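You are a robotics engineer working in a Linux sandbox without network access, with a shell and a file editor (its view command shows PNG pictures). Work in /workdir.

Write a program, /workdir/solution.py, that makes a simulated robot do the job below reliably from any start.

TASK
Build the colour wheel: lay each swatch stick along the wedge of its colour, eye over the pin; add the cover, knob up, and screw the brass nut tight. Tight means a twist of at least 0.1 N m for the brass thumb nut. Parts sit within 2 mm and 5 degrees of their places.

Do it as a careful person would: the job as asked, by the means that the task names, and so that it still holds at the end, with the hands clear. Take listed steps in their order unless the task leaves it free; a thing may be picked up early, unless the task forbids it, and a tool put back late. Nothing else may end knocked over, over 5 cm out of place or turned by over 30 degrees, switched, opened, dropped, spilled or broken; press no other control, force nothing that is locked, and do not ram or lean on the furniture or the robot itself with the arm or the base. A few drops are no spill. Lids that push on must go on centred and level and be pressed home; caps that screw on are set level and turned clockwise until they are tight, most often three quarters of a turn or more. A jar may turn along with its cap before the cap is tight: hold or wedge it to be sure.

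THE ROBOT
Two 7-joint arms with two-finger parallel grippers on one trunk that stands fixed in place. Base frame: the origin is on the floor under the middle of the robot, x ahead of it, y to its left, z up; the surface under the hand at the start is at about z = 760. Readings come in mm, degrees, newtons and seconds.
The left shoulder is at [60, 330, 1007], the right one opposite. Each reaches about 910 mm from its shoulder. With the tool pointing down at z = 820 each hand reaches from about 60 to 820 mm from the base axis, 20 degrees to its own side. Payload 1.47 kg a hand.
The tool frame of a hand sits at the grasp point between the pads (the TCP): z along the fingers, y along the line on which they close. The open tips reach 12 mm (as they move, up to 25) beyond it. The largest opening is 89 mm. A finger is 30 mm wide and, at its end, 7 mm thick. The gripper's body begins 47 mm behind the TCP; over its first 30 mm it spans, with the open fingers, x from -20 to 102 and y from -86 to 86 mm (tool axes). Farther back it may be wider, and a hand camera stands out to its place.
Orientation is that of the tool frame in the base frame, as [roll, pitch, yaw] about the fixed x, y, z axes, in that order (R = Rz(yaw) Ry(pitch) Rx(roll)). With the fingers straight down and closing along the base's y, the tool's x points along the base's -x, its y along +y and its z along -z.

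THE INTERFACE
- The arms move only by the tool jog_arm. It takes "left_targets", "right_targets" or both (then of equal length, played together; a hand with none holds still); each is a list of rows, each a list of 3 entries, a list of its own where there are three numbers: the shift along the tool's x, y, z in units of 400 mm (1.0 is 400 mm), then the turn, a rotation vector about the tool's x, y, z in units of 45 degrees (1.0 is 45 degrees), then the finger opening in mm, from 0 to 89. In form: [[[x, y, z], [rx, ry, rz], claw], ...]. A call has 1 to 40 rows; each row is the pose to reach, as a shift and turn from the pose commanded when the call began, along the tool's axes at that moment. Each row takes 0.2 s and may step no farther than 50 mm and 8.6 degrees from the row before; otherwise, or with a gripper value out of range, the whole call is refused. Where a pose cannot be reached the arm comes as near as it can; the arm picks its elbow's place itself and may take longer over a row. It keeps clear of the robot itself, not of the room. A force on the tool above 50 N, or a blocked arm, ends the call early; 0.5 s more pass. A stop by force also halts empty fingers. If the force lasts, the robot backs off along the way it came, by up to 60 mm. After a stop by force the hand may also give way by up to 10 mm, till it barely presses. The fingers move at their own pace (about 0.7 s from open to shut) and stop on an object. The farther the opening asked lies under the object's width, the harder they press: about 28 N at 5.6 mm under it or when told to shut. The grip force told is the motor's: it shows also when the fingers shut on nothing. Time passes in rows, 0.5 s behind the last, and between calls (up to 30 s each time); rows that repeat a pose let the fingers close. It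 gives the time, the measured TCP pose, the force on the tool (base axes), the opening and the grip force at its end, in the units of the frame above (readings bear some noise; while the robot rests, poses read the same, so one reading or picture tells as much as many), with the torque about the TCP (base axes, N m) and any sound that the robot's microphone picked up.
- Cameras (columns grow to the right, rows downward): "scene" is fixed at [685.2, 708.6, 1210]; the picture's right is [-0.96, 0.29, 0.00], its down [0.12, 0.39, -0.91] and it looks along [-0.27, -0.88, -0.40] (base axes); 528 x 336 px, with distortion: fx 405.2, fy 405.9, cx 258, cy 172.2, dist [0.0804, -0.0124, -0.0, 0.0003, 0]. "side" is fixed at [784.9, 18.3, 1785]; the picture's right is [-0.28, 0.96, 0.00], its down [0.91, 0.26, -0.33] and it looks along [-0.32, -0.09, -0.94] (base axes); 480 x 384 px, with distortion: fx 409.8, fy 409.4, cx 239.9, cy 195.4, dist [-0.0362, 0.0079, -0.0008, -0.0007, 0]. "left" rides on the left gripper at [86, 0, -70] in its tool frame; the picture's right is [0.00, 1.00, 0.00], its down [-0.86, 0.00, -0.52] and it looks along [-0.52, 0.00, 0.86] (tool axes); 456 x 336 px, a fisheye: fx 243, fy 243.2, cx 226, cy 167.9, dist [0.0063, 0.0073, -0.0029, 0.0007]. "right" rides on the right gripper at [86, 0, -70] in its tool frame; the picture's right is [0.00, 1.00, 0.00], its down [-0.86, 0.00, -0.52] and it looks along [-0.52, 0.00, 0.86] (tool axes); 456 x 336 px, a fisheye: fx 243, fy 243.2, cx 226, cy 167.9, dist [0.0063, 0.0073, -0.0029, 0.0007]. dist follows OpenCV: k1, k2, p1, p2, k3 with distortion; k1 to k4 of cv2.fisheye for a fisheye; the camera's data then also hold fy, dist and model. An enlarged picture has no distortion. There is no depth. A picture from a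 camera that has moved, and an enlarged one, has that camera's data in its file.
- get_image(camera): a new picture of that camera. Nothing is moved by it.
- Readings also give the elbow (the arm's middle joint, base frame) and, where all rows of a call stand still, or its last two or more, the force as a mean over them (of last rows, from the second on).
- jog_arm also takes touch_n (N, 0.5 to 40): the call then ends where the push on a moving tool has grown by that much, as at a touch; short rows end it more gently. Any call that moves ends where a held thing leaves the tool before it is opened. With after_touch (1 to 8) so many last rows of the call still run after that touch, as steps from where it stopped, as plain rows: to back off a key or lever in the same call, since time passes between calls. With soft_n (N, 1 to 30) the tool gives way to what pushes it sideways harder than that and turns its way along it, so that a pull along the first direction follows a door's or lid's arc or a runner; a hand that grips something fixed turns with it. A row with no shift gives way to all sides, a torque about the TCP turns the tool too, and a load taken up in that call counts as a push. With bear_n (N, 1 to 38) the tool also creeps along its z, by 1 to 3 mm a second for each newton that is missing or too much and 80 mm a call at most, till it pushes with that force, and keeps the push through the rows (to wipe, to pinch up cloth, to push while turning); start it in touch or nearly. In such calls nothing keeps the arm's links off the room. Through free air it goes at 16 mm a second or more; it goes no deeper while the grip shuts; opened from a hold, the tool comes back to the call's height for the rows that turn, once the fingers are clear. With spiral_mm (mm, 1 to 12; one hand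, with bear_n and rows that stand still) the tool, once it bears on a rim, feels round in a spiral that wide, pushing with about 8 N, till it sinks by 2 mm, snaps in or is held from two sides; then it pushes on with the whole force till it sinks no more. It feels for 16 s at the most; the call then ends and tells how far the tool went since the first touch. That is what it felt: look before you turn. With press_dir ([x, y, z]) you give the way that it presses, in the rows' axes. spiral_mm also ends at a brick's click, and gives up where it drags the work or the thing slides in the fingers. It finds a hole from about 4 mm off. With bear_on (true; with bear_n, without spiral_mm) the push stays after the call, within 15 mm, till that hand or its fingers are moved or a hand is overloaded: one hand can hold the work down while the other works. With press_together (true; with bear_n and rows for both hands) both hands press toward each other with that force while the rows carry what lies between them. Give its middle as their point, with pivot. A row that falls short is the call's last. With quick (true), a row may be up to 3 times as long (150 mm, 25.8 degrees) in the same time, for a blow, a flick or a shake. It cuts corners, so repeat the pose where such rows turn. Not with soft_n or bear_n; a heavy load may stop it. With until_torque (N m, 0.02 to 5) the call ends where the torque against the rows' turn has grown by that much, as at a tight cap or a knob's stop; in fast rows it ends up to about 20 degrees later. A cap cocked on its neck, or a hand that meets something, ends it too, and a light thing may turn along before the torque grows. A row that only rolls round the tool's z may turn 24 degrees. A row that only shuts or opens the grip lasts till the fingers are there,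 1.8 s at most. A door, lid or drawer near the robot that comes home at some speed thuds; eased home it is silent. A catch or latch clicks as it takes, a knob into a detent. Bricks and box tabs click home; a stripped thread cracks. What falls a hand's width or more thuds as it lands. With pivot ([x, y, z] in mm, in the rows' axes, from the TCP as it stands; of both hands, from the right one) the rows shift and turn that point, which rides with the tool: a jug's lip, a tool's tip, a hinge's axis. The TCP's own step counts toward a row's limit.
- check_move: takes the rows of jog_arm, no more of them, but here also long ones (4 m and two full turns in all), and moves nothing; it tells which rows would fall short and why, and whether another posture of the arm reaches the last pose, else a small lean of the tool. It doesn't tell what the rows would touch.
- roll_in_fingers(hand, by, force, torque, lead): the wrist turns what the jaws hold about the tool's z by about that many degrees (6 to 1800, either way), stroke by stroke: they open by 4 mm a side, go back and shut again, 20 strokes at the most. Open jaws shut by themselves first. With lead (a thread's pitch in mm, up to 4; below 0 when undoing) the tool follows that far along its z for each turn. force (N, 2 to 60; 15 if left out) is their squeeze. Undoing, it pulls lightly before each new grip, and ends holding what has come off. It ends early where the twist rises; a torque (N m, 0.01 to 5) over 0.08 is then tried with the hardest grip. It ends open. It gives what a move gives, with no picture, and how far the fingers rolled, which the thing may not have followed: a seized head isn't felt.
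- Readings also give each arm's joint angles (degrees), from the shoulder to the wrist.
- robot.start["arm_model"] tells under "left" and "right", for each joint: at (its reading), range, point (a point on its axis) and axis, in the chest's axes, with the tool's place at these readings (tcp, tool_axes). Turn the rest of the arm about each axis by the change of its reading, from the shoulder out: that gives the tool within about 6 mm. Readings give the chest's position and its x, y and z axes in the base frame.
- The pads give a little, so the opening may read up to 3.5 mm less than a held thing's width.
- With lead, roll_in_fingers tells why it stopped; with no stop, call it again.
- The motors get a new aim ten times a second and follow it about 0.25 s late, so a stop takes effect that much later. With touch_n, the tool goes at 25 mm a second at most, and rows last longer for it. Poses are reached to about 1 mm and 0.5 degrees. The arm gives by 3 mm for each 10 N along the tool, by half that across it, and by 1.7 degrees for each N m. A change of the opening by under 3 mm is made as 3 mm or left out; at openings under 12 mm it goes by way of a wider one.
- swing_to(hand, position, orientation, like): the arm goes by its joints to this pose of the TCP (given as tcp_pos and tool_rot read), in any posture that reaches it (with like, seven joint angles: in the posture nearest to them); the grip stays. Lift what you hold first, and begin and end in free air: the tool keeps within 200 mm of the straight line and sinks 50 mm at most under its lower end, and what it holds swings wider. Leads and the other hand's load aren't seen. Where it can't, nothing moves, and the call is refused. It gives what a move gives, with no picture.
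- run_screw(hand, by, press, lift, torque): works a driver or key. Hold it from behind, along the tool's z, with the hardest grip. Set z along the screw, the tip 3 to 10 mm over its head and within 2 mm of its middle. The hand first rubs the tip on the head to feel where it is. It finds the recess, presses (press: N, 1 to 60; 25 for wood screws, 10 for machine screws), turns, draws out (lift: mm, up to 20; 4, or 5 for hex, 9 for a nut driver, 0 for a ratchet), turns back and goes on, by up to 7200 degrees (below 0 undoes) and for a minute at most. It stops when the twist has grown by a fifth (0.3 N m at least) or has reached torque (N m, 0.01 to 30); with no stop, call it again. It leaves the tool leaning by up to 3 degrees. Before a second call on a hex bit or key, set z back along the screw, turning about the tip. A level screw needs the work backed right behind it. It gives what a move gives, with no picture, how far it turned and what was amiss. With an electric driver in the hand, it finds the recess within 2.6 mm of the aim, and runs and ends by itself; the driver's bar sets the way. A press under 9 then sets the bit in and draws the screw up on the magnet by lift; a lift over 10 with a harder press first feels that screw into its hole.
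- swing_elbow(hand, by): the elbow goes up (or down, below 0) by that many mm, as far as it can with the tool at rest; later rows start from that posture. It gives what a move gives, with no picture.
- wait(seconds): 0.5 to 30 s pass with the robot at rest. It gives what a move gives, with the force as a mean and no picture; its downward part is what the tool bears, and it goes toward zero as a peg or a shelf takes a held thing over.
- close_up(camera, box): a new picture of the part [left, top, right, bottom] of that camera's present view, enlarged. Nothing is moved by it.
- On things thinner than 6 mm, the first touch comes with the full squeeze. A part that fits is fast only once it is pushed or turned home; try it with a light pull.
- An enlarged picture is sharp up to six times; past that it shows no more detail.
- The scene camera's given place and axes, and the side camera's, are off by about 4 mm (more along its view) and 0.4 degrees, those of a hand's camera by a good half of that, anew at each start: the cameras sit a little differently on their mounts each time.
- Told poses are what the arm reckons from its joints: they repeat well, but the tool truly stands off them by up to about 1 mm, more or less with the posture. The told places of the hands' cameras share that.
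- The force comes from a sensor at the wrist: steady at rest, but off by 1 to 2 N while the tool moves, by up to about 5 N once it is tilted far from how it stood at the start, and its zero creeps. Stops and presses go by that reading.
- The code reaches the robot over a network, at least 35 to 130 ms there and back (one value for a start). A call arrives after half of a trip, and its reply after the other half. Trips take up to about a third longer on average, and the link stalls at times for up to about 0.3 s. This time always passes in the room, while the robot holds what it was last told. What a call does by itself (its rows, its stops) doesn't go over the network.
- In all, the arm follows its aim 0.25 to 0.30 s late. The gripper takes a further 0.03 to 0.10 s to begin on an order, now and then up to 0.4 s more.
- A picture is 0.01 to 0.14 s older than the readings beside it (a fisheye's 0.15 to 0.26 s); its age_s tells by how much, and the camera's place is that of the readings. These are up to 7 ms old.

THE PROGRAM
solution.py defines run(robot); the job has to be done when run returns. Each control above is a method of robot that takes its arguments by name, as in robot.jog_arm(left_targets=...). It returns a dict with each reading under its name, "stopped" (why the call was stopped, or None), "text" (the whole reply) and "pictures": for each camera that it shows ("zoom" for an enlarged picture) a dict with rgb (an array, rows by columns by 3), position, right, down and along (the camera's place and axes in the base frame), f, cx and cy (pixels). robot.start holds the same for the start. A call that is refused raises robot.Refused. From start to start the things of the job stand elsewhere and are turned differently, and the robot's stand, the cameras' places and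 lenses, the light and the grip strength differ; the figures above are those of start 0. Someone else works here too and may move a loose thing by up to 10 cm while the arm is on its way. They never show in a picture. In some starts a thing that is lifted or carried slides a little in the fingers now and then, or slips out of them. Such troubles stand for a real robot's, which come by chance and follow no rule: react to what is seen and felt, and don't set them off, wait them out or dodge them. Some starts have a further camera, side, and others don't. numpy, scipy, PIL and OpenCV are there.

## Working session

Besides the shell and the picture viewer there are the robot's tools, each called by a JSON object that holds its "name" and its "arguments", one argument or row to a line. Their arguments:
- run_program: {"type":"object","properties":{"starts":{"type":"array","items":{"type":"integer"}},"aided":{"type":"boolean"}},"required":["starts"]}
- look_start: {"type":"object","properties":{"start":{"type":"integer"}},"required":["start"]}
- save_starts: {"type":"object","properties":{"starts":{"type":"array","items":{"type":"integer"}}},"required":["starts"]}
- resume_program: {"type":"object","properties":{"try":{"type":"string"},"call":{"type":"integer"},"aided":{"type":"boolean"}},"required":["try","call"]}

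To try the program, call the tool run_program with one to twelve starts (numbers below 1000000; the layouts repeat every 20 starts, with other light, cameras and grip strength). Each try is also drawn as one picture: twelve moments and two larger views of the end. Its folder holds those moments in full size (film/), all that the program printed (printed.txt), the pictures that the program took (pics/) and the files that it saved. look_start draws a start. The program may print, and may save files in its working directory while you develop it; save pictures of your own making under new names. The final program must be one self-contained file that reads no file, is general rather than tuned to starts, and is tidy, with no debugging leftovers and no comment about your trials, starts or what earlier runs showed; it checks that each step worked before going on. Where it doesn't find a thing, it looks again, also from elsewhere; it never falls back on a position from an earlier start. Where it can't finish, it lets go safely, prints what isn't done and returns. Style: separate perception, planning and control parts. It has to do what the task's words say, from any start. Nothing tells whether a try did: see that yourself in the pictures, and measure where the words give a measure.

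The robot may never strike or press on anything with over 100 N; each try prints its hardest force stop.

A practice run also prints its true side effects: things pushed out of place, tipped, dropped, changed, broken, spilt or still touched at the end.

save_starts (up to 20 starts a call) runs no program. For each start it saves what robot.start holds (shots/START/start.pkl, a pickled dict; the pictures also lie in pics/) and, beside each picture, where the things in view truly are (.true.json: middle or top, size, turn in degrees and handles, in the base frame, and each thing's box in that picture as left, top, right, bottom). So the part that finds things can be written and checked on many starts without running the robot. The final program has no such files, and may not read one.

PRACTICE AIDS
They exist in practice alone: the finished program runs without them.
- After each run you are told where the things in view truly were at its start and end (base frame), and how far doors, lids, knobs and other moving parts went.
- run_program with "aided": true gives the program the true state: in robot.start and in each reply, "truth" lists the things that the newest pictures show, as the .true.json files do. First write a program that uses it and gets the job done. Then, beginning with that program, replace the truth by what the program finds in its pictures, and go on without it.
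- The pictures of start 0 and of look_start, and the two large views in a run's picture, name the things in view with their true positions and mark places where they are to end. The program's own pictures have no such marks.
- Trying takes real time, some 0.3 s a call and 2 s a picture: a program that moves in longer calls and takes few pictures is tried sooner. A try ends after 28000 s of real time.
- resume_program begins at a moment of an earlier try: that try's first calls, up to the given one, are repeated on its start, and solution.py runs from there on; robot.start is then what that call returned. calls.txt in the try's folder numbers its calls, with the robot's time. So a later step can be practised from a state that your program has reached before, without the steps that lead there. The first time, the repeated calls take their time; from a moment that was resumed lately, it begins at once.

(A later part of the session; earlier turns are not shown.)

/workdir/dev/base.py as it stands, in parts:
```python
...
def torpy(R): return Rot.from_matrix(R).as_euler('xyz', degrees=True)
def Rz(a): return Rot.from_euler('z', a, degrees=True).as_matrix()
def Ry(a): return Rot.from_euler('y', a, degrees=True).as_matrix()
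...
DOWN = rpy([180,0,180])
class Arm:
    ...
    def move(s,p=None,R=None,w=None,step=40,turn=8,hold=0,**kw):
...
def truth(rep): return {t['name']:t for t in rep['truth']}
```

View /workdir/tmp/a.png

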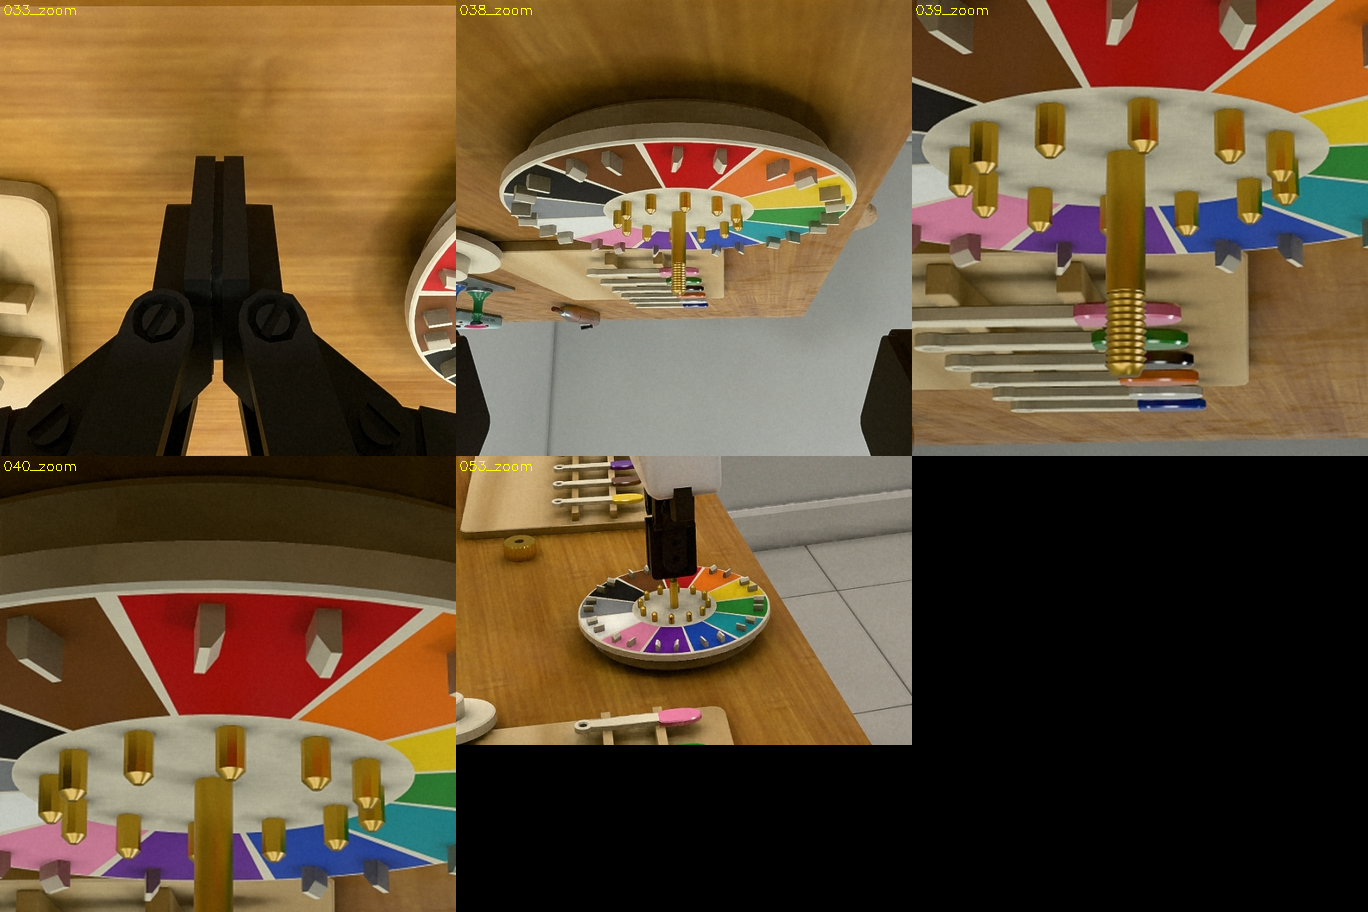

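```bash
cd /workdir; cat > dev/camlib.py <<'E'
import json, cv2, numpy as np
def load(f):
    d=json.load(open(f[:-4]+'.json')); d={k:(np.array(v) if isinstance(v,list) else v) for k,v in d.items()}
    d['rgb']=cv2.imread(f)[:,:,::-1].copy(); return d
def RM(d):
    R=np.array([d['right'],d['down'],d['along']]).T; u,_,v=np.linalg.svd(R); return u@v
def ray(d,u,v):
    r=RM(d)@np.array([(u-d['cx'])/d['f'],(v-d['cy'])/d['f'],1]); return r/np.linalg.norm(r)
def proj(d,P):
    q=(np.atleast_2d(P)-d['position'])@RM(d); return np.c_[d['cx']+d['f']*q[:,0]/q[:,2],d['cy']+d['f']*q[:,1]/q[:,2]]
def onz(d,u,v,z):
    r=ray(d,u,v); return d['position']+r*(z-d['position'][2])/r[2]
def tri(obs):
    A=np.zeros((3,3));b=np.zeros(3)
    for d,u,v in obs:
        r=ray(d,u,v); M=np.eye(3)-np.outer(r,r); A+=M; b+=M@d['position']
    return np.linalg.solve(A,b)
def grid(f,out,box,s,step=10):
    im=cv2.imread(f); x0,y0,x1,y1=box
    M=np.array([[s,0,-x0*s],[0,s,-y0*s]],float)
    c=cv2.warpAffine(im,M,(int((x1-x0)*s),int((y1-y0)*s)),flags=cv2.INTER_CUBIC)
    for x in range(-(-x0//step)*step,x1,step):
        cv2.line(c,(int((x-x0)*s),0),(int((x-x0)*s),6),(0,255,255),1); cv2.putText(c,str(x),(int((x-x0)*s)-10,18),0,0.35,(0,255,255),1)
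    for y in range(-(-y0//step)*step,y1,step):
        cv2.line(c,(0,int((y-y0)*s)),(6,int((y-y0)*s)),(0,255,255),1); cv2.putText(c,str(y),(8,int((y-y0)*s)+4),0,0.35,(0,255,255),1)
    cv2.imwrite(out,c)
E
cat > tmp/k.py <<'E'
import pickle,numpy as np
from scipy.spatial.transform import Rotation as Rot
d=pickle.load(open('shots/0/start.pkl','rb'))
for side in ['left','right']:
    m=d['arm_model'][side]
    def fk(q):
        R=np.eye(3);t=np.zeros(3);pts=[];ax=[]
        for a,p,q0,qi in zip(m['axis'],m['point'],m['at'],q):
            a=np.array(a)/np.linalg.norm(a);p=np.array(p)
            pts.append(R@p+t);ax.append(R@a)
            Ri=Rot.from_rotvec(a*np.radians(qi-q0)).as_matrix()
            t=t+R@(p-Ri@p);R=R@Ri
        return R@np.array(m['tcp'])+t,R@np.array(m['tool_axes']).T,np.array(pts),np.array(ax)
    p,R,pts,ax=fk(np.zeros(7)); print(side,p.round(1),R.round(3));print(pts.round(1));print(ax.round(3))
    for j in [-3,0,10,20,23,30,40,60]:
        p,R,pts,ax=fk([0,0,0,j,0,0,0]); print(j,np.linalg.norm(pts[5]-pts[1]).round(1),end='; ')
    print()
E
python3 tmp/k.py
cat > dev/p3.py <<'E'
def run(robot):
    T=truth(robot.start)
    A=Arm(robot,'right'); L=Arm(robot,'left')
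    rep=L.move([380,300,1050])
    def snap(boxes,cam='right'):
        for i,b in enumerate(boxes):
            r=robot.close_up(camera=cam,box=b)
    def look(target,dist,R,A=A):
        along=R@np.array([-0.52,0,0.854]); cam=np.array(target)-along*dist
        rep=A.move(cam-R@np.array([86,0,-70.]),R,hold=2); print(A.p,A.mp,torpy(A.mR))
    # reach
    for z in (800,825):
      for tilt in (0,10,20,30):
        R=Ry(-tilt)@DOWN
        for x in range(740,960,10):
            d=A.R.T@(np.array([x,-330,z])-A.p); rv=Rot.from_matrix(A.R.T@R).as_rotvec(degrees=True)
            r=robot.check_move(right_targets=[[(d/400).tolist(),(rv/45).tolist(),89]])
            if 'short' in r['text'] and 'no row' not in r['text'].lower(): print(z,tilt,x-60,r['text'][:400]); break
            last=r
    print(last)
    c=np.array(T['colour wheel base']['centre']); c[2]=780
    A.move([c[0],c[1],900],Rz(60)@DOWN,w=30)
    A.move([c[0],c[1],816],w=30,hold=2)
    r0=robot.wait(seconds=1)
    rep=A.move(w=0,hold=4)
    def show(tag):
        r=robot.wait(seconds=1); r2=robot.get_image(camera='scene'); t=truth(r2)['colour wheel base']
        print(tag,r['right_tcp_pos'],r['right_tool_rot'],r['right_mean force'],r['right_ft_torque'],r['right_width'],r['right_finger_force'],t['centre'],t['yaw'],t['tilt'])
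    show('gripped')
    for k in range(3):
        rep=A.move(R=Rz(20)@A.R,turn=3,keep=True); print(rep['right_ft_torque']); show('turned')
    for k in range(2):
        rep=A.move(A.p+[0,-10,0],step=2,keep=True); print(rep['right_wrist_force']); show('dragged')
    for k in range(3):
        rep=A.move(A.p+[0,0,2],step=1,keep=True); show('lift')
    A.move(A.p+[0,0,-6],step=1,keep=True)
    A.move(w=30,hold=3)
    A.move(A.p+[0,0,100])
    # cover
    A.move([450,-330,1000],DOWN,w=89)
    t=T['round hub cover']; c=np.array(t['centre'])
    L.move([c[0]-100,c[1]+100,1000],DOWN)
    look(c,200,DOWN,L); snap([[176,118,276,218]],'left')
E
cat dev/base.py dev/p3.py > solution.py
```

```text
left [-40.9 330.  882.4] [[-1. -0.  0.]
 [ 0. -1.  0.]
 [ 0.  0.  1.]]
[[ 60.  330.    0. ]
 [ 60.  330.    0. ]
 [ 60.  330.  293. ]
 [112.5 330.  293. ]
 [ 35.1 329.9 635.6]
 [ 35.1 329.9 635.6]
 [-40.9 330.  732.6]]
[[ 0.  0. -1.]
 [ 0.  1.  0.]
 [ 0.  0. -1.]
 [-0.  1.  0.]
 [-0.  0. -1.]
 [ 0.  1.  0.]
 [-0. -0. -1.]]
-3 632.5; 0 636.1; 10 644.8; 20 648.7; 23 648.9; 30 647.6; 40 641.7; 60 615.4; 
right [ -41.  -330.   882.1] [[-1.  0. -0.]
 [-0. -1.  0.]
 [-0.  0.  1.]]
[[  60.  -330.     0. ]
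 [  60.  -330.     0. ]
 [  60.  -330.   293. ]
 [ 112.6 -330.1  293. ]
 [  35.1 -330.1  635.4]
 [  35.1 -330.1  635.4]
 [ -41.  -330.   732.3]]
[[ 0.  0.  1.]
 [-0.  1.  0.]
 [ 0.  0.  1.]
 [-0.  1. -0.]
 [-0.  0.  1.]
 [-0.  1. -0.]
 [-0.  0.  1.]]
-3 632.3; 0 635.9; 10 644.6; 20 648.5; 23 648.7; 30 647.5; 40 641.6; 60 615.3; 
```

{"name": "run_program", "arguments": {
  "starts": [0],
  "aided": true
}}

```text
start 0: the program ran to its end; ended at 54 s after 134 calls; force stops 0; side effects: none; picture: runs/005_start0/film.png
truly, at the start (base frame, mm): colour wheel base middle [538.0, -111.0, 787.0], turned 164.0 degrees; red swatch stick middle [544.0, -444.0, 778.0], turned 172.0 degrees; orange swatch stick middle [600.0, 147.0, 778.0], turned 174.0 degrees; yellow swatch stick middle [560.0, -325.0, 778.0], turned 172.0 degrees; green swatch stick middle [593.0, 67.0, 778.0], turned 174.0 degrees; teal swatch stick middle [533.0, -523.0, 778.0], turned 172.0 degrees; blue swatch stick middle [608.0, 226.0, 778.0], turned 174.0 degrees; purple swatch stick middle [549.0, -404.0, 778.0], turned 172.0 degrees; pink swatch stick middle [589.0, 27.0, 778.0], turned 174.0 degrees; white swatch stick middle [604.0, 186.0, 778.0], turned 174.0 degrees; grey swatch stick middle [538.0, -483.0, 778.0], turned 172.0 degrees; black swatch stick middle [596.0, 107.0, 778.0], turned 174.0 degrees; brown swatch stick middle [555.0, -365.0, 778.0], turned 172.0 degrees; round hub cover middle [703.0, -22.0, 775.0], turned -38.0 degrees; brass thumb nut middle [632.0, -272.0, 767.0], turned 170.0 degrees; right colour wheel parts board middle [575.0, -428.0, 768.0], turned -98.0 degrees
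truly, at the end (base frame, mm): colour wheel base middle [538.0, -131.0, 787.0], turned 163.0 degrees; red swatch stick middle [544.0, -444.0, 778.0], turned 172.0 degrees; orange swatch stick middle [600.0, 147.0, 778.0], turned 174.0 degrees; yellow swatch stick middle [560.0, -325.0, 778.0], turned 172.0 degrees; green swatch stick middle [593.0, 67.0, 778.0], turned 174.0 degrees; teal swatch stick middle [533.0, -523.0, 778.0], turned 172.0 degrees; blue swatch stick middle [608.0, 226.0, 778.0], turned 174.0 degrees; purple swatch stick middle [549.0, -404.0, 778.0], turned 172.0 degrees; pink swatch stick middle [589.0, 27.0, 778.0], turned 174.0 degrees; white swatch stick middle [604.0, 186.0, 778.0], turned 174.0 degrees; grey swatch stick middle [538.0, -483.0, 778.0], turned 172.0 degrees; black swatch stick middle [596.0, 107.0, 778.0], turned 174.0 degrees; brown swatch stick middle [555.0, -365.0, 778.0], turned 172.0 degrees; round hub cover middle [703.0, -22.0, 775.0], turned -38.0 degrees; brass thumb nut middle [632.0, -272.0, 767.0], turned 170.0 degrees; practice nail with the gold peg middle [795.0, -13.0, 784.0], turned -85.0 degrees
 stick', 'centre': [604.0, 186.0, 778.0], 'size': [77.0, 15.0, 4.0], 'yaw': 174.0, 'tilt': 0, 'foot_top_z': [776.0, 780.0]}, {'name': 'grey swatch stick', 'centre': [538.0, -483.0, 778.0], 'size': [77.0, 15.0, 4.0], 'yaw': 172.0, 'tilt': 0, 'foot_top_z': [776.0, 780.0]}, {'name': 'black swatch stick', 'centre': [596.0, 107.0, 778.0], 'size': [77.0, 15.0, 4.0], 'yaw': 174.0, 'tilt': 0, 'foot_top_z': [776.0, 780.0]}, {'name': 'brown swatch stick', 'centre': [555.0, -365.0, 778.0], 'size': [77.0, 15.0, 4.0], 'yaw': 172.0, 'tilt': 0, 'foot_top_z': [776.0, 780.0]}, {'name': 'round hub cover', 'centre': [703.0, -22.0, 775.0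], 'size': [64.0, 64.0, 19.0], 'yaw': -38.0, 'tilt': 11, 'foot_top_z': [758.0, 793.0]}, {'name': 'brass thumb nut', 'centre': [632.0, -272.0, 767.0], 'size': [26.0, 26.0, 13.0], 'yaw': 170.0, 'tilt': 0, 'foot_top_z': [760.0, 773.0]}, {'name': 'right colour wheel parts board', 'centre': [575.0, -428.0, 768.0], 'size': [250.0, 170.0, 16.0], 'yaw': -98.0, 'tilt': 0, 'foot_top_z': [760.0, 776.0]}], 'pictures': {}}
gripped [538.2, -110.9, 816.1] [-179.9, 0.1, -120.1] [-0.57, 0.12, 0.28] [0.0, -0.02, 0.01] 5.4 27.8 [538.0, -111.0, 787.0] 164.0 0
[0.0, -0.03, -0.06]
turned [538.0, -110.6, 816.0] [-179.9, 0.1, -100.1] [-0.61, 0.16, 0.13] [0.01, -0.03, -0.04] 5.4 26.8 [538.0, -111.0, 787.0] 164.0 0
[0.03, 0.01, -0.04]
turned [537.7, -110.4, 816.0] [179.7, 0.0, -80.1] [-3.16, 0.63, 1.26] [0.05, 0.03, -0.02] 5.4 27.1 [538.0, -111.0, 787.0] 164.0 0
[-0.01, 0.0, -0.06]
turned [537.5, -110.6, 816.3] [179.8, 0.1, -60.0] [-3.03, 0.53, 0.89] [0.01, 0.0, -0.04] 5.4 27.1 [538.0, -111.0, 787.0] 164.0 0
[-0.2, 3.6, 0.1]
dragged [537.8, -118.3, 816.0] [-179.9, 0.3, -59.8] [-0.56, 3.34, 0.07] [0.12, 0.0, -0.01] 5.4 27.3 [538.0, -119.0, 787.0] 163.0 0
[-0.1, 4.2, 0.4]
dragged [538.1, -127.7, 816.3] [-179.9, 0.3, -59.7] [-0.21, 4.02, 0.37] [0.14, 0.02, -0.03] 5.4 27.9 [539.0, -128.0, 787.0] 163.0 0
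lift [538.3, -131.2, 816.2] [179.9, 0.1, -60.0] [-0.88, 0.7, -4.38] [-0.02, 0.01, -0.01] 5.4 27.6 [538.0, -132.0, 787.0] 163.0 0
lift [538.2, -131.0, 818.0] [179.9, 0.1, -60.0] [0.0, 0.05, -6.51] [0.01, 0.0, 0.0] 5.4 27.7 [538.0, -131.0, 788.0] 163.0 0
lift [538.2, -130.9, 819.6] [179.9, 0.1, -60.0] [-0.14, 0.06, -7.75] [0.0, -0.01, -0.01] 5.4 27.3 [538.0, -131.0, 790.0] 163.0 0
   TXT ['left hand out of reach, approached as far as the arm can: row 5 (row 5: the arm is stretched; short by 4.0 mm and 0.0 degrees)']
[685.  -22.  875.8] [682.2 -20.  876.8] [-180.    0. -180.]
```

```bash
cd /workdir; head -9 runs/005_start0/printed.txt | cut -c1-330; python3 - <<'E'
import sys; sys.path.insert(0,'dev')
from camlib import *
grid('runs/004_start0/pics/039_zoom.png','tmp/a.png',(0,0,456,400),2.6,20)
E
```

```text
800 0 730 right hand would fall short: row 1 (row 1: joint 1, 7 at its end (1 is at the shoulder); short by 9.0 mm and 0.0 degrees; no clear posture reaches the last pose from here; it does with the tool turned by [0.0, -15.0, 0.0] degrees about the base axes)
800 10 770 right hand would fall short: row 1 (row 1: the arm is stretched; short by 6.0 mm and 0.0 degrees; no clear posture reaches the last pose from here; it does with the tool turned by [0.0, -15.0, 0.0] degrees about the base axes)
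800 20 810 right hand would fall short: row 1 (row 1: the arm is stretched; short by 9.0 mm and 0.0 degrees; no clear posture reaches the last pose from here; it does with the tool turned by [20.0, -21.0, 7.0] degrees about the base axes)
800 30 850 right hand would fall short: row 1 (row 1: the arm is stretched; short by 20.0 mm and 1.0 degrees; no clear posture reaches the last pose from here)
825 0 730 right hand would fall short: row 1 (row 1: joint 1, 7 at its end (1 is at the shoulder); short by 11.0 mm and 0.0 degrees; no clear posture reaches the last pose from here; it does with the tool turned by [0.0, -15.0, 0.0] degrees about the base axes)
825 10 770 right hand would fall short: row 1 (row 1: joint 1, 7 at its end (1 is at the shoulder); short by 8.0 mm and 0.0 degrees; no clear posture reaches the last pose from here; it does with the tool turned by [0.0, -15.0, 0.0] degrees about the base axes)
825 20 810 right hand would fall short: row 1 (row 1: the arm is stretched; short by 10.0 mm and 0.0 degrees; no clear posture reaches the last pose from here; it does with the tool turned by [20.0, -21.0, 7.0] degrees about the base axes)
825 30 850 right hand would fall short: row 1 (row 1: joint 1 at its end (1 is at the shoulder); short by 19.0 mm and 1.0 degrees; no clear posture reaches the last pose from here)
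{'stopped': None, 'text': 'every row is in reach', 'every row is in reach': '', 'truth': [{'name': 'colour wheel base', 'centre': [538.0, -111.0, 787.0], 'size': [135.0, 135.0, 53.0], 'yaw': 164.0, 'tilt': 0, 'foot_top_z': [760.0, 813.0]}, {'name': 'red swatch stick', 'centre': [544.0, -444.0, 778.0], 'size': [77.0, 15.0, 4.0], 
```

View /workdir/tmp/a.png

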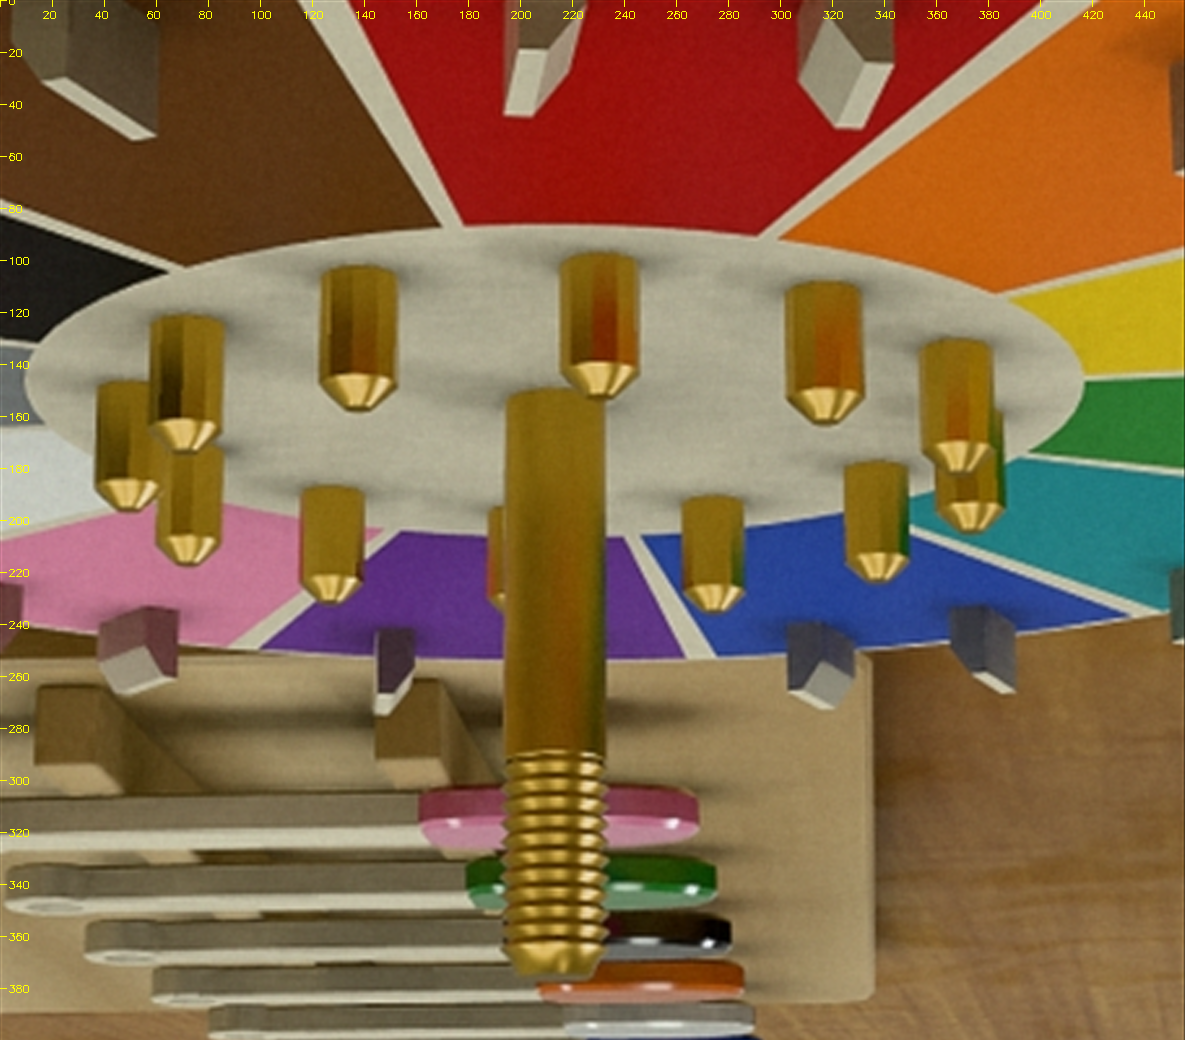

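```bash
cd /workdir; cat > tmp/meas.py <<'E'
import sys; sys.path.insert(0,'dev')
from camlib import *
from scipy.optimize import least_squares
from scipy import ndimage as ndi
from scipy.spatial.transform import Rotation as Rot
def edges(d,P,T,rng):
    uv=proj(d,P); t=proj(d,P+T*0.1)-uv; t/=np.linalg.norm(t,axis=1)[:,None]; n=np.c_[-t[:,1],t[:,0]]
    s=np.arange(-rng,rng+.01,0.25)
    im=d['rgb'].astype(np.float32)
    prof=0
    for k in (-1,0,1):
        q=uv[:,None]+n[:,None]*s[None,:,None]+t[:,None]*k
        prof=prof+cv2.remap(im,q[...,0].astype(np.float32),q[...,1].astype(np.float32),cv2.INTER_CUBIC)/3
    g=np.linalg.norm(ndi.gaussian_filter1d(prof,2.5,axis=1,order=1),axis=2)*4
    i=g.argmax(1); ok=(i>0)&(i<len(s)-1)&(g.max(1)>6)&(uv.min(1)>5)&(uv[:,0]<im.shape[1]-5)&(uv[:,1]<im.shape[0]-5)
    return uv+n*s[i][:,None],n,ok
def wheelpts(x):
    rh,ro,hw,rp=x[:4]
    P=[];T=[];K=[]
    for k in range(12):
        for a in np.radians(k*30+np.array([-11,-7,7,11])):
            e=np.array([np.cos(a),np.sin(a),0]);t=np.array([-e[1],e[0],0])
            P+=[e*rh,e*ro];T+=[t,t]
        a=np.radians(k*30+15);e=np.array([np.cos(a),np.sin(a),0]);t=np.array([-e[1],e[0],0])
        for r in (33,38,43,48,53):
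            for sg in(-1,1): P.append(e*r+t*sg*(hw+rp*(r-43)));T.append(e)
    return np.array(P),np.array(T)
views=[load(f) for f in ['runs/003_start0/pics/004_zoom.png','runs/003_start0/pics/005_zoom.png','runs/003_start0/pics/009_zoom.png','runs/003_start0/pics/010_zoom.png','runs/004_start0/pics/038_zoom.png','runs/004_start0/pics/039_zoom.png','runs/004_start0/pics/040_zoom.png']]
if __name__=='__main__':
  d=views[0]
  for z in (776,778,780): print(z,onz(d,49,229,z),onz(d,403,229,z),onz(d,225,229,z))
  d=views[1]
  pins=[(184,78),(264,80),(334,122),(373,193),(372,274),(329,344),(258,383),(177,381),(107,339),(68,268),(70,187),(112,118)]
  print(tri([(views[1],70,187),(views[5],231,151)]),tri([(views[1],112,118),(views[5],317,161)]),tri([(views[1],68,268),(views[5],138,156)]),tri([(views[1],219,231),(views[5],213,372)]))
  Q=np.array([onz(d,u,v,786.5) for u,v in pins]); c=Q.mean(0); print(c,np.linalg.norm(Q-c,axis=1),np.degrees(np.arctan2(Q[:,1]-c[1],Q[:,0]-c[0])))
E
python3 tmp/meas.py
```

```text
776 [ 539.46607484 -182.64974201  776.        ] [538.9125284  -44.33718446 776.        ] [ 539.19079533 -113.86669064  776.        ]
778 [ 539.45815825 -182.00943358  778.        ] [538.90967165 -44.96115901 778.        ] [ 539.18539501 -113.85511212  778.        ]
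780 [ 539.45024166 -181.36912515  780.        ] [538.9068149  -45.58513355 780.        ] [ 539.17999468 -113.84353359  780.        ]
[ 533.41033176 -136.89296277  788.23526315] [ 522.9321456  -130.50101948  788.27824435] [ 545.70503762 -137.18682321  788.32225043] [ 539.96082716 -114.04490816  813.70326057]
[ 539.09256    -113.81760685  786.5       ] [24.05942927 24.02333808 24.06292782 24.05452235 24.13684608 24.04565122
 24.0582986  24.01343448 24.08341422 24.09966708 24.04731331 23.99003792] [-166.2661299   164.16727594  133.99582781  104.08211601   74.21624047
   43.91182128   13.98862878  -15.96294196  -46.12943705  -76.00502147
 -105.91053942 -135.79201595]
```

```bash
cd /workdir; cat > tmp/meas2.py <<'E'
exec(open('tmp/meas.py').read().split("if __name__")[0])
# per-view camera offsets are tied through one hand-eye shift
def tool(d):
    return None
x0=np.array([539.1,-113.8,780.5,14.0,30,66,0.6,0.0])
def world(x):
    P,T=wheelpts(x[4:]); R=Rot.from_euler('z',x[3],degrees=True).as_matrix(); return P@R.T+x[:3],T@R.T
for vs in ([0],[1],[0,1],[2,3],[4,5,6]):
  x=x0.copy()
  if vs[0]==2: x[:3]=tri([(views[1],219,231),(views[3],209,318)])*[1,1,0]+[0,0,780.5]
  if vs[0]==4: x[:3]=onz(views[5],213,152,780.5)
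  for it in range(8):
    P,T=world(x); obs=[edges(views[v],P,T,[6,4,3,2,2,1.5,1.5,1.5][it]*views[v]['f']/700) for v in vs]
    def res(y):
        P,T=world(y); return np.concatenate([((proj(views[v],P)-q)*n).sum(1)[ok] for v,(q,n,ok) in zip(vs,obs)]+[[(y[5]-66.2)*30 if vs!=[1] else (y[2]-780.9)*30,(y[5]-66.2)*1]])
    r=least_squares(res,x,loss='cauchy',f_scale=0.4); x=r.x
  print(vs,x.round(3),np.median(abs(r.fun)),len(r.fun))
  if vs==[0]:
    # ortho
    d=views[0]; s=8; g=np.mgrid[-20:20:1/s/2,0:72:1/s/2]; R=Rot.from_euler('z',x[3],degrees=True).as_matrix()
    Q=np.c_[g[1].ravel(),g[0].ravel(),0*g[0].ravel()]@R.T+x[:3]; uv=proj(d,Q).reshape(*g[0].shape,2).astype(np.float32)
    o=cv2.remap(d['rgb'][:,:,::-1].copy(),uv[...,0],uv[...,1],cv2.INTER_CUBIC)
    for u in range(0,72,2): cv2.line(o,(u*16,0),(u*16,14 if u%10==0 else 6),(0,255,255),1)
    for u in range(0,40,2): cv2.line(o,(0,u*16),(14 if u%10==0 else 6,u*16),(0,255,255),1)
    o1=o
d=load('runs/003_start0/pics/017_zoom.png')
z=780.7
e=onz(d,655-456,378,z); h=onz(d,696-456,56,z); print(e,h,np.linalg.norm(h-e))
ax=(h-e)/np.linalg.norm(h-e); ay=np.cross([0,0,1],ax)
g=np.mgrid[-12:12:1/14,-8:74.3:1/14]
Q=e+g[1].ravel()[:,None]*ax+g[0].ravel()[:,None]*ay; uv=proj(d,Q).reshape(*g[0].shape,2).astype(np.float32)
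o=cv2.remap(d['rgb'][:,:,::-1].copy(),uv[...,0],uv[...,1],cv2.INTER_CUBIC)
for u in range(-8,74,2): cv2.line(o,((u+8)*14,0),((u+8)*14,14 if u%10==0 else 6),(0,255,255),1)
for u in range(-12,12,1): cv2.line(o,(0,(u+12)*14),(14 if u%5==0 else 6,(u+12)*14),(0,255,255),1)
cv2.imwrite('tmp/a.png',np.vstack([o1[:,:1150],o[:,:1150]]))
E
python3 tmp/meas2.py
```

```text
[0] [ 5.38940e+02 -1.13783e+02  7.80701e+02  1.40190e+01  2.99240e+01
  6.62000e+01  7.84000e-01  1.80000e-02] 0.04437928787989669 218
[1] [ 5.39089e+02 -1.13812e+02  7.80900e+02  1.40350e+01  2.98990e+01
  6.62000e+01  7.71000e-01  1.90000e-02] 0.07983872725175467 90
[0, 1] [ 5.39056e+02 -1.13808e+02  7.80670e+02  1.40450e+01  2.99200e+01
  6.62000e+01  7.75000e-01  1.80000e-02] 0.1435848448272477 306
[2, 3] [ 5.38125e+02 -1.14457e+02  7.81370e+02  1.39650e+01  2.97880e+01
  6.62000e+01  7.63000e-01  1.80000e-02] 0.1775788547831083 305
[4, 5, 6] [ 5.41102e+02 -1.13387e+02  7.81280e+02  1.49670e+01  2.98960e+01
  6.62000e+01 -2.00000e-03 -0.00000e+00] 0.18353006924126158 450
[ 589.64491757 -372.28894573  780.7       ] [ 519.32193475 -363.26168997  780.7       ] 70.90002298415035
```

View /workdir/tmp/a.png

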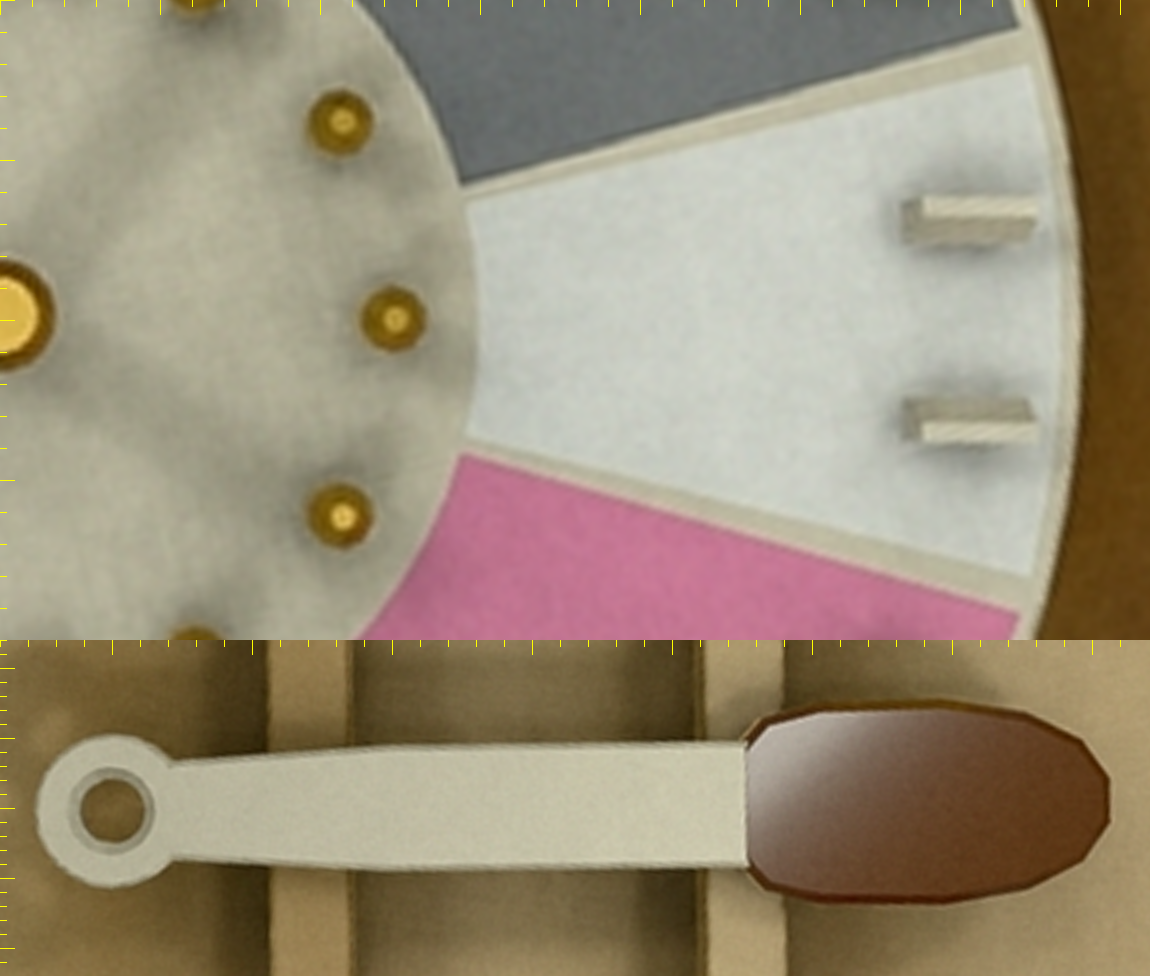

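```bash
cd /workdir; cat > tmp/k.py <<'E'
import pickle,numpy as np
from scipy.spatial.transform import Rotation as Rot
np.set_printoptions(suppress=True,linewidth=200)
for s in range(0,20,2):
    d=pickle.load(open(f'shots/{s}/start.pkl','rb'))
    for side in ['left','right']:
        R=Rot.from_euler('xyz',d[side+'_tool_rot'],degrees=True).as_matrix(); p=d['pictures'][side]
        print(s,side,(R.T@(p['position']-d[side+'_tcp_pos'])).round(1),(R.T@p['along']).round(3),(R.T@p['right']).round(3),p['f'],p['cx'],p['cy'],p['rgb'].shape,d[side+'_joint angles'])
E
python3 tmp/k.py; python3 - <<'E'
import cv2,numpy as np
a=cv2.imread('/workdir/runs/003_start0/pics/003_right.png'); b=cv2.imread('/workdir/runs/004_start0/pics/033_zoom.png')
a=cv2.resize(a[170:,:],None,fx=3,fy=3,interpolation=cv2.INTER_CUBIC); a=(255*(a/255.)**0.5).astype(np.uint8)
b=cv2.resize(b[140:300,0:456],None,fx=3,fy=3,interpolation=cv2.INTER_CUBIC); b=(255*(b/255.)**0.5).astype(np.uint8)
cv2.imwrite('/workdir/tmp/a.png',np.vstack([a,b]))
E
```

```text
0 left [ 86.5   0.4 -69.8] [-0.518 -0.     0.855] [0. 1. 0.] 243.0 226.0 167.9 (336, 456, 3) [42.2, -14.0, -4.1, 112.2, -1.0, 81.7, -141.6]
0 right [ 84.6  -0.9 -70.3] [-0.52   0.     0.854] [-0.     1.    -0.001] 243.0 226.0 167.9 (336, 456, 3) [-90.4, -27.3, 76.3, 108.6, 27.0, 79.6, 159.0]
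2 left [ 85.    0.5 -69.9] [-0.518 -0.     0.856] [-0.001  1.    -0.   ] 243.0 226.0 167.9 (336, 456, 3) [24.9, 5.3, 12.9, 101.5, -1.2, 73.3, -141.9]
2 right [ 86.8  -0.7 -70. ] [-0.518 -0.     0.855] [-0.  1.  0.] 243.0 226.0 167.9 (336, 456, 3) [64.0, -36.8, -48.2, 126.6, -26.9, 81.0, -153.2]
4 left [ 86.2   0.5 -69.7] [-0.517  0.     0.856] [ 0.  1. -0.] 243.0 226.0 167.9 (336, 456, 3) [-30.3, -15.1, -0.9, 121.5, -0.2, 73.6, 148.9]
4 right [ 84.4  -0.3 -70.3] [-0.517  0.     0.856] [0.001 1.    0.   ] 243.0 226.0 167.9 (336, 456, 3) [-66.1, -15.4, 10.2, 121.5, 2.8, 73.7, 122.9]
6 left [ 85.7   0.9 -69.8] [-0.516  0.     0.856] [-0.  1. -0.] 243.0 226.0 167.9 (336, 456, 3) [26.6, 3.2, 8.8, 110.5, -0.5, 66.3, -144.5]
6 right [ 85.4  -1.  -70.4] [-0.516  0.001  0.856] [ 0.     1.    -0.001] 243.0 226.0 167.9 (336, 456, 3) [69.5, -23.0, -55.5, 119.3, -19.5, 75.0, -158.6]
8 left [ 86.2   0.1 -70. ] [-0.517  0.001  0.856] [-0.     1.    -0.001] 243.0 226.0 167.9 (336, 456, 3) [52.7, -10.2, -23.3, 114.3, -4.1, 75.2, -149.2]
8 right [ 84.8   0.2 -70.3] [-0.517 -0.     0.856] [-0.  1. -0.] 243.0 226.0 167.9 (336, 456, 3) [73.2, -42.6, -41.2, 124.9, -26.5, 89.8, -139.4]
10 left [ 85.   -0.1 -69.8] [-0.518 -0.001  0.856] [-0.  1.  0.] 243.0 226.0 167.9 (336, 456, 3) [75.8, -17.9, -50.3, 119.5, -14.3, 72.7, -148.8]
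10 right [ 86.7   0.  -70.3] [-0.518 -0.001  0.856] [-0.     1.     0.001] 243.0 226.0 167.9 (336, 456, 3) [80.0, -31.7, -45.4, 117.2, -22.1, 86.5, -139.4]
12 left [ 85.6   0.7 -69.9] [-0.517  0.001  0.856] [-0.     1.    -0.001] 243.0 226.0 167.9 (336, 456, 3) [5.4, 4.8, 22.8, 103.3, -1.9, 72.2, -151.5]
12 right [ 85.3  -1.2 -70.3] [-0.516  0.001  0.856] [ 0.  1. -0.] 243.0 226.0 167.9 (336, 456, 3) [-49.9, -15.3, -2.5, 115.8, -0.7, 79.4, 127.8]
14 left [ 85.7   0.4 -69.8] [-0.518  0.     0.856] [ 0.  1. -0.] 243.0 226.0 167.9 (336, 456, 3) [53.3, -9.8, -23.5, 111.1, -4.0, 77.9, -149.0]
14 right [ 85.4  -1.  -70. ] [-0.518  0.     0.855] [-0.  1. -0.] 243.0 226.0 167.9 (336, 456, 3) [80.2, -32.0, -46.2, 119.5, -22.6, 84.3, -139.0]
16 left [ 85.8   0.6 -69.9] [-0.516 -0.     0.856] [-0.002  1.    -0.001] 243.0 226.0 167.9 (336, 456, 3) [40.0, -13.9, -13.9, 117.4, -3.4, 76.1, -152.7]
16 right [ 85.2  -0.7 -70.5] [-0.516 -0.001  0.857] [-0.002  1.    -0.   ] 243.0 226.0 167.9 (336, 456, 3) [84.0, -25.1, -48.8, 113.9, -18.8, 83.6, -139.7]
18 left [ 85.1   0.2 -69.8] [-0.516  0.     0.857] [-0.  1. -0.] 243.0 226.0 167.9 (336, 456, 3) [27.1, -7.2, 1.6, 110.4, 0.2, 76.8, -151.4]
18 right [ 86.8  -0.4 -70.1] [-0.516  0.     0.857] [-0.     1.    -0.001] 243.0 226.0 167.9 (336, 456, 3) [-46.4, -15.3, -2.1, 119.6, -0.6, 75.7, 131.8]
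```

View /workdir/tmp/a.png

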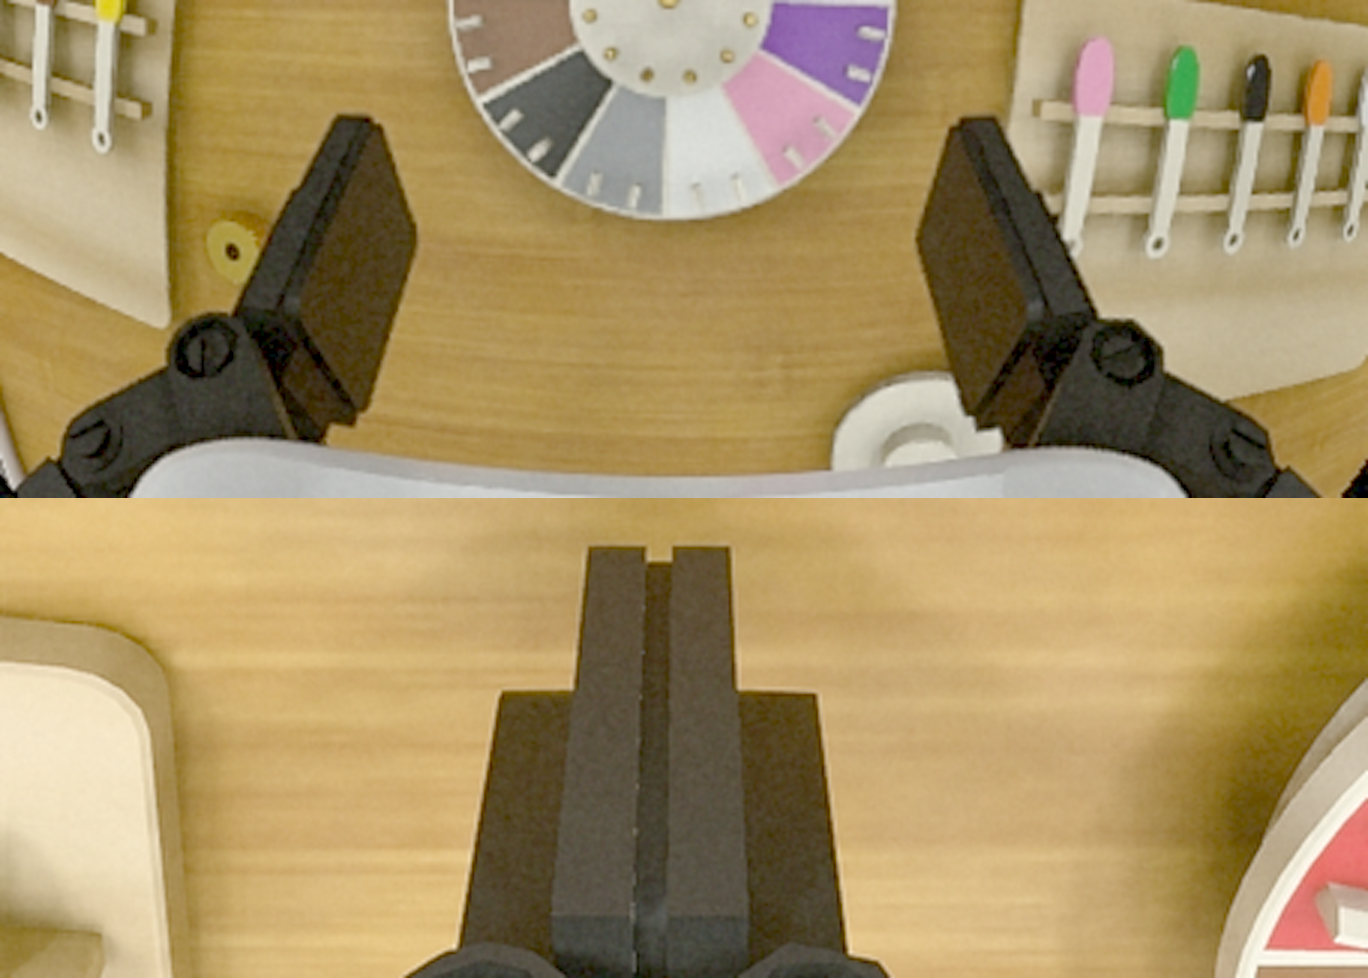

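```bash
cd /workdir; mkdir -p src; cat > src/a_geometry.py <<'E'
"""Builds the colour wheel: twelve swatch sticks, the hub cover and the brass thumb nut.

Lengths are in mm and angles in degrees; poses are 4 x 4 matrices in the base frame.
"""
from dataclasses import dataclass, field

import cv2
import numpy as np
from scipy import ndimage
from scipy.optimize import least_squares, linear_sum_assignment
from scipy.spatial.transform import Rotation


# ======================================================================================
# Geometry
# ======================================================================================

def make_pose(position=(0, 0, 0), rotation=None):
    pose = np.eye(4)
    pose[:3, 3] = position
    if rotation is not None:
        pose[:3, :3] = rotation
    return pose


def shift(x=0.0, y=0.0, z=0.0):
    return make_pose((x, y, z))


def turn(axis, angle):
    return make_pose(rotation=Rotation.from_euler(axis, angle, degrees=True).as_matrix())


def twist(vector):
    """Pose from a shift and a rotation vector."""
    return make_pose(vector[:3], Rotation.from_rotvec(vector[3:], degrees=True).as_matrix())


def untwist(pose):
    return np.r_[pose[:3, 3], Rotation.from_matrix(pose[:3, :3]).as_rotvec(degrees=True)]


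def inverse(pose):
    return make_pose(-pose[:3, :3].T @ pose[:3, 3], pose[:3, :3].T)


def apply(pose, points):
    return np.asarray(points, float) @ pose[:3, :3].T + pose[:3, 3]


def gap(a, b):
    """Distance and angle between two poses."""
    step = untwist(inverse(a) @ b)
    return np.linalg.norm(step[:3]), np.linalg.norm(step[3:])


def heading(vector):
    return np.degrees(np.arctan2(vector[1], vector[0]))


def direction(angle):
    angle = np.radians(angle)
    return np.stack([np.cos(angle), np.sin(angle), np.zeros_like(angle)], axis=-1)


def wrap(angle):
    return (angle + 180.0) % 360.0 - 180.0


def tilt_of(pose):
    return np.degrees(np.arccos(np.clip(pose[2, 2], -1, 1)))


def flat_pose(position, yaw):
    return make_pose(position) @ turn("z", yaw)


def levelled(pose):
    return flat_pose(pose[:3, 3], heading(pose[:3, 0]))


def tool_pose(position, yaw, lean=0.0):
    """Tool pointing down with its camera toward yaw; lean swings the fingertips toward yaw."""
    return flat_pose(position, yaw) @ turn("y", -lean) @ turn("x", 180)
E
cat > dev/ctl.py <<'E'
import pickle
MOUNT = np.array([86.0, 0.0, -70.0])
SHOULDER={'left':np.array([60,330,1007.]),'right':np.array([60,-330,1007.])}
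LOG=[]
class Arm:
    def __init__(self, robot, side):
        self.robot, self.side = robot, side
        self.read(robot.start); self.aim=self.pose.copy(); self.opening=89.0
    def read(self, reply):
        g=lambda n: reply[f"{self.side}_{n}"]
        self.pose=make_pose(g('tcp_pos'),Rotation.from_euler('xyz',g('tool_rot'),degrees=True).as_matrix())
        self.width=g('width'); self.force=np.array(reply.get(f'{self.side}_mean force',g('wrist_force'))); self.joints=np.array(g('joint angles')); self.reply=reply
    def move(self,*targets,opening=None,step=40.0,swing=8.0,settle=2,loaded=False,**options):
        if opening is not None: self.opening=float(opening)
        d,a=gap(self.aim,self.pose)
        if not loaded and (d>1.2 or a>0.5): print('  resync',round(d,2),round(a,2)); self.aim=self.pose.copy()
        path=[]; at=self.aim
        for t in targets or [self.aim]:
            v=untwist(inverse(at)@t); n=int(max(1,np.ceil(np.linalg.norm(v[:3])/step),np.ceil(np.linalg.norm(v[3:])/swing)))
            path+=[at@twist(v*k/n) for k in range(1,n+1)]; at=t
        path+=[at]*settle
        for i in range(0,len(path),40):
            part=path[i:i+40]
            rows=[[(v[:3]/400).tolist(),(v[3:]/45).tolist(),self.opening] for v in (untwist(inverse(self.aim)@p) for p in part)]
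            reply=self.robot.jog_arm(**{f'{self.side}_targets':rows},**options); self.read(reply)
            ex=[l for l in reply['text'].split('\n') if not l.startswith(('left_','right_','chest','clock','left joints','right joints'))]
            if ex: print('   TXT',ex)
            if reply['stopped'] or 'out of reach' in reply['text']:
                self.aim=self.pose.copy(); return False
            self.aim=part[-1]
        return True
    def swing(self,t,like=(0,10,0,100,0,70,0)):
        r=self.robot.swing_to(hand=self.side,position=t[:3,3].tolist(),orientation=Rotation.from_matrix(t[:3,:3]).as_euler('xyz',degrees=True).tolist(),like=list(like))
        self.read(r); self.aim=t.copy(); print('swing',self.side,self.joints,gap(self.aim,self.pose),r['stopped'])
    def wait(self,s=0.5):
        self.read(self.robot.wait(seconds=s))
    def snap(self,tag,box=None):
        r=self.robot.close_up(camera=self.side,box=[int(b) for b in box]) if box is not None else self.robot.get_image(camera=self.side)
        p=list(r['pictures'].values())[0]
        LOG.append(dict(tag=tag,side=self.side,box=box,pic=p,pose=self.pose.copy(),aim=self.aim.copy(),width=self.width,truth=r.get('truth'),joints=self.joints))
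        return r
def truth(rep): return {t['name']:t for t in rep['truth']}
def cam_pose(target,dist,yaw,lean):
    T=tool_pose((0,0,0),yaw,lean); along=T[:3,:3]@np.array([-0.517,0,0.856])
    T[:3,3]=np.array(target)-along*dist-T[:3,:3]@MOUNT
    return T
E
cat > dev/p4.py <<'E'
def run(robot):
    try: main(robot)
    finally: pickle.dump(LOG,open('log.pkl','wb'))
def main(robot):
    T=truth(robot.start)
    A=Arm(robot,'right'); L=Arm(robot,'left')
    L.swing(tool_pose((560,300,1020),0,31)); A.swing(tool_pose((560,-330,1020),0,31))
    for a in (L,A):
        a.move(opening=50,settle=4); a.snap('fingers',[136,150,316,290]); a.snap('wide')
        a.move(opening=89,settle=4)
    T.update(truth(A.snap('wide')))
    W=T['colour wheel base']; wc=np.array(W['centre']); wc[2]=780
    names='red orange yellow green teal blue purple pink white grey black brown'.split()
    for name in ['brown','yellow','purple']:
        t=T[name+' swatch stick']; S=flat_pose(t['centre'],t['yaw'])@shift(-33)
        G=tool_pose((55.5,0,-2),180,15)@shift(z=-25.2)
        A.move(shift(z=45)@S@G,opening=28); A.snap('pregrasp',[151,70,301,220])
        A.move(S@G,step=10); 
        A.move(opening=0,settle=4); print('grip',A.width,A.force)
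        A.snap('gripped',[151,50,301,200])
        A.move(shift(z=50)@S@G,step=15); A.snap('lifted',[151,50,301,200])
        ang=W['yaw']+90-30*names.index(name)
        Sw=flat_pose(wc,ang)@shift(24,0,2)
        up=shift(z=50)@Sw@G
        print(robot.check_move(right_targets=[[(v[:3]/400).tolist(),(v[3:]/45).tolist(),0] for v in [untwist(inverse(A.aim)@up)]])['text'])
        A.move(up,step=30); print(A.joints)
        for h in (14,9):
            A.move(shift(z=h)@Sw@G,step=10); A.snap(f'hover{h}',[151,40,301,190]); print(gap(A.aim,A.pose))
        A.snap('hover9z',[186,50,266,130])
        A.move(shift(z=0.5)@Sw@G,step=1.5,touch_n=4); print(A.force,(inverse(Sw@G)@A.pose)[:3,3]); A.snap('down',[151,40,301,190])
        A.move(opening=26,settle=3); A.snap('open',[151,40,301,190])
        A.move(shift(z=50)@Sw@G,step=15); r=A.snap('after',[126,40,326,240]); print(truth(r).get(name+' swatch stick'),Sw@[33,0,0,1],ang)
E
cat src/a_geometry.py dev/ctl.py dev/p4.py > solution.py
```

```text
(no output)
```

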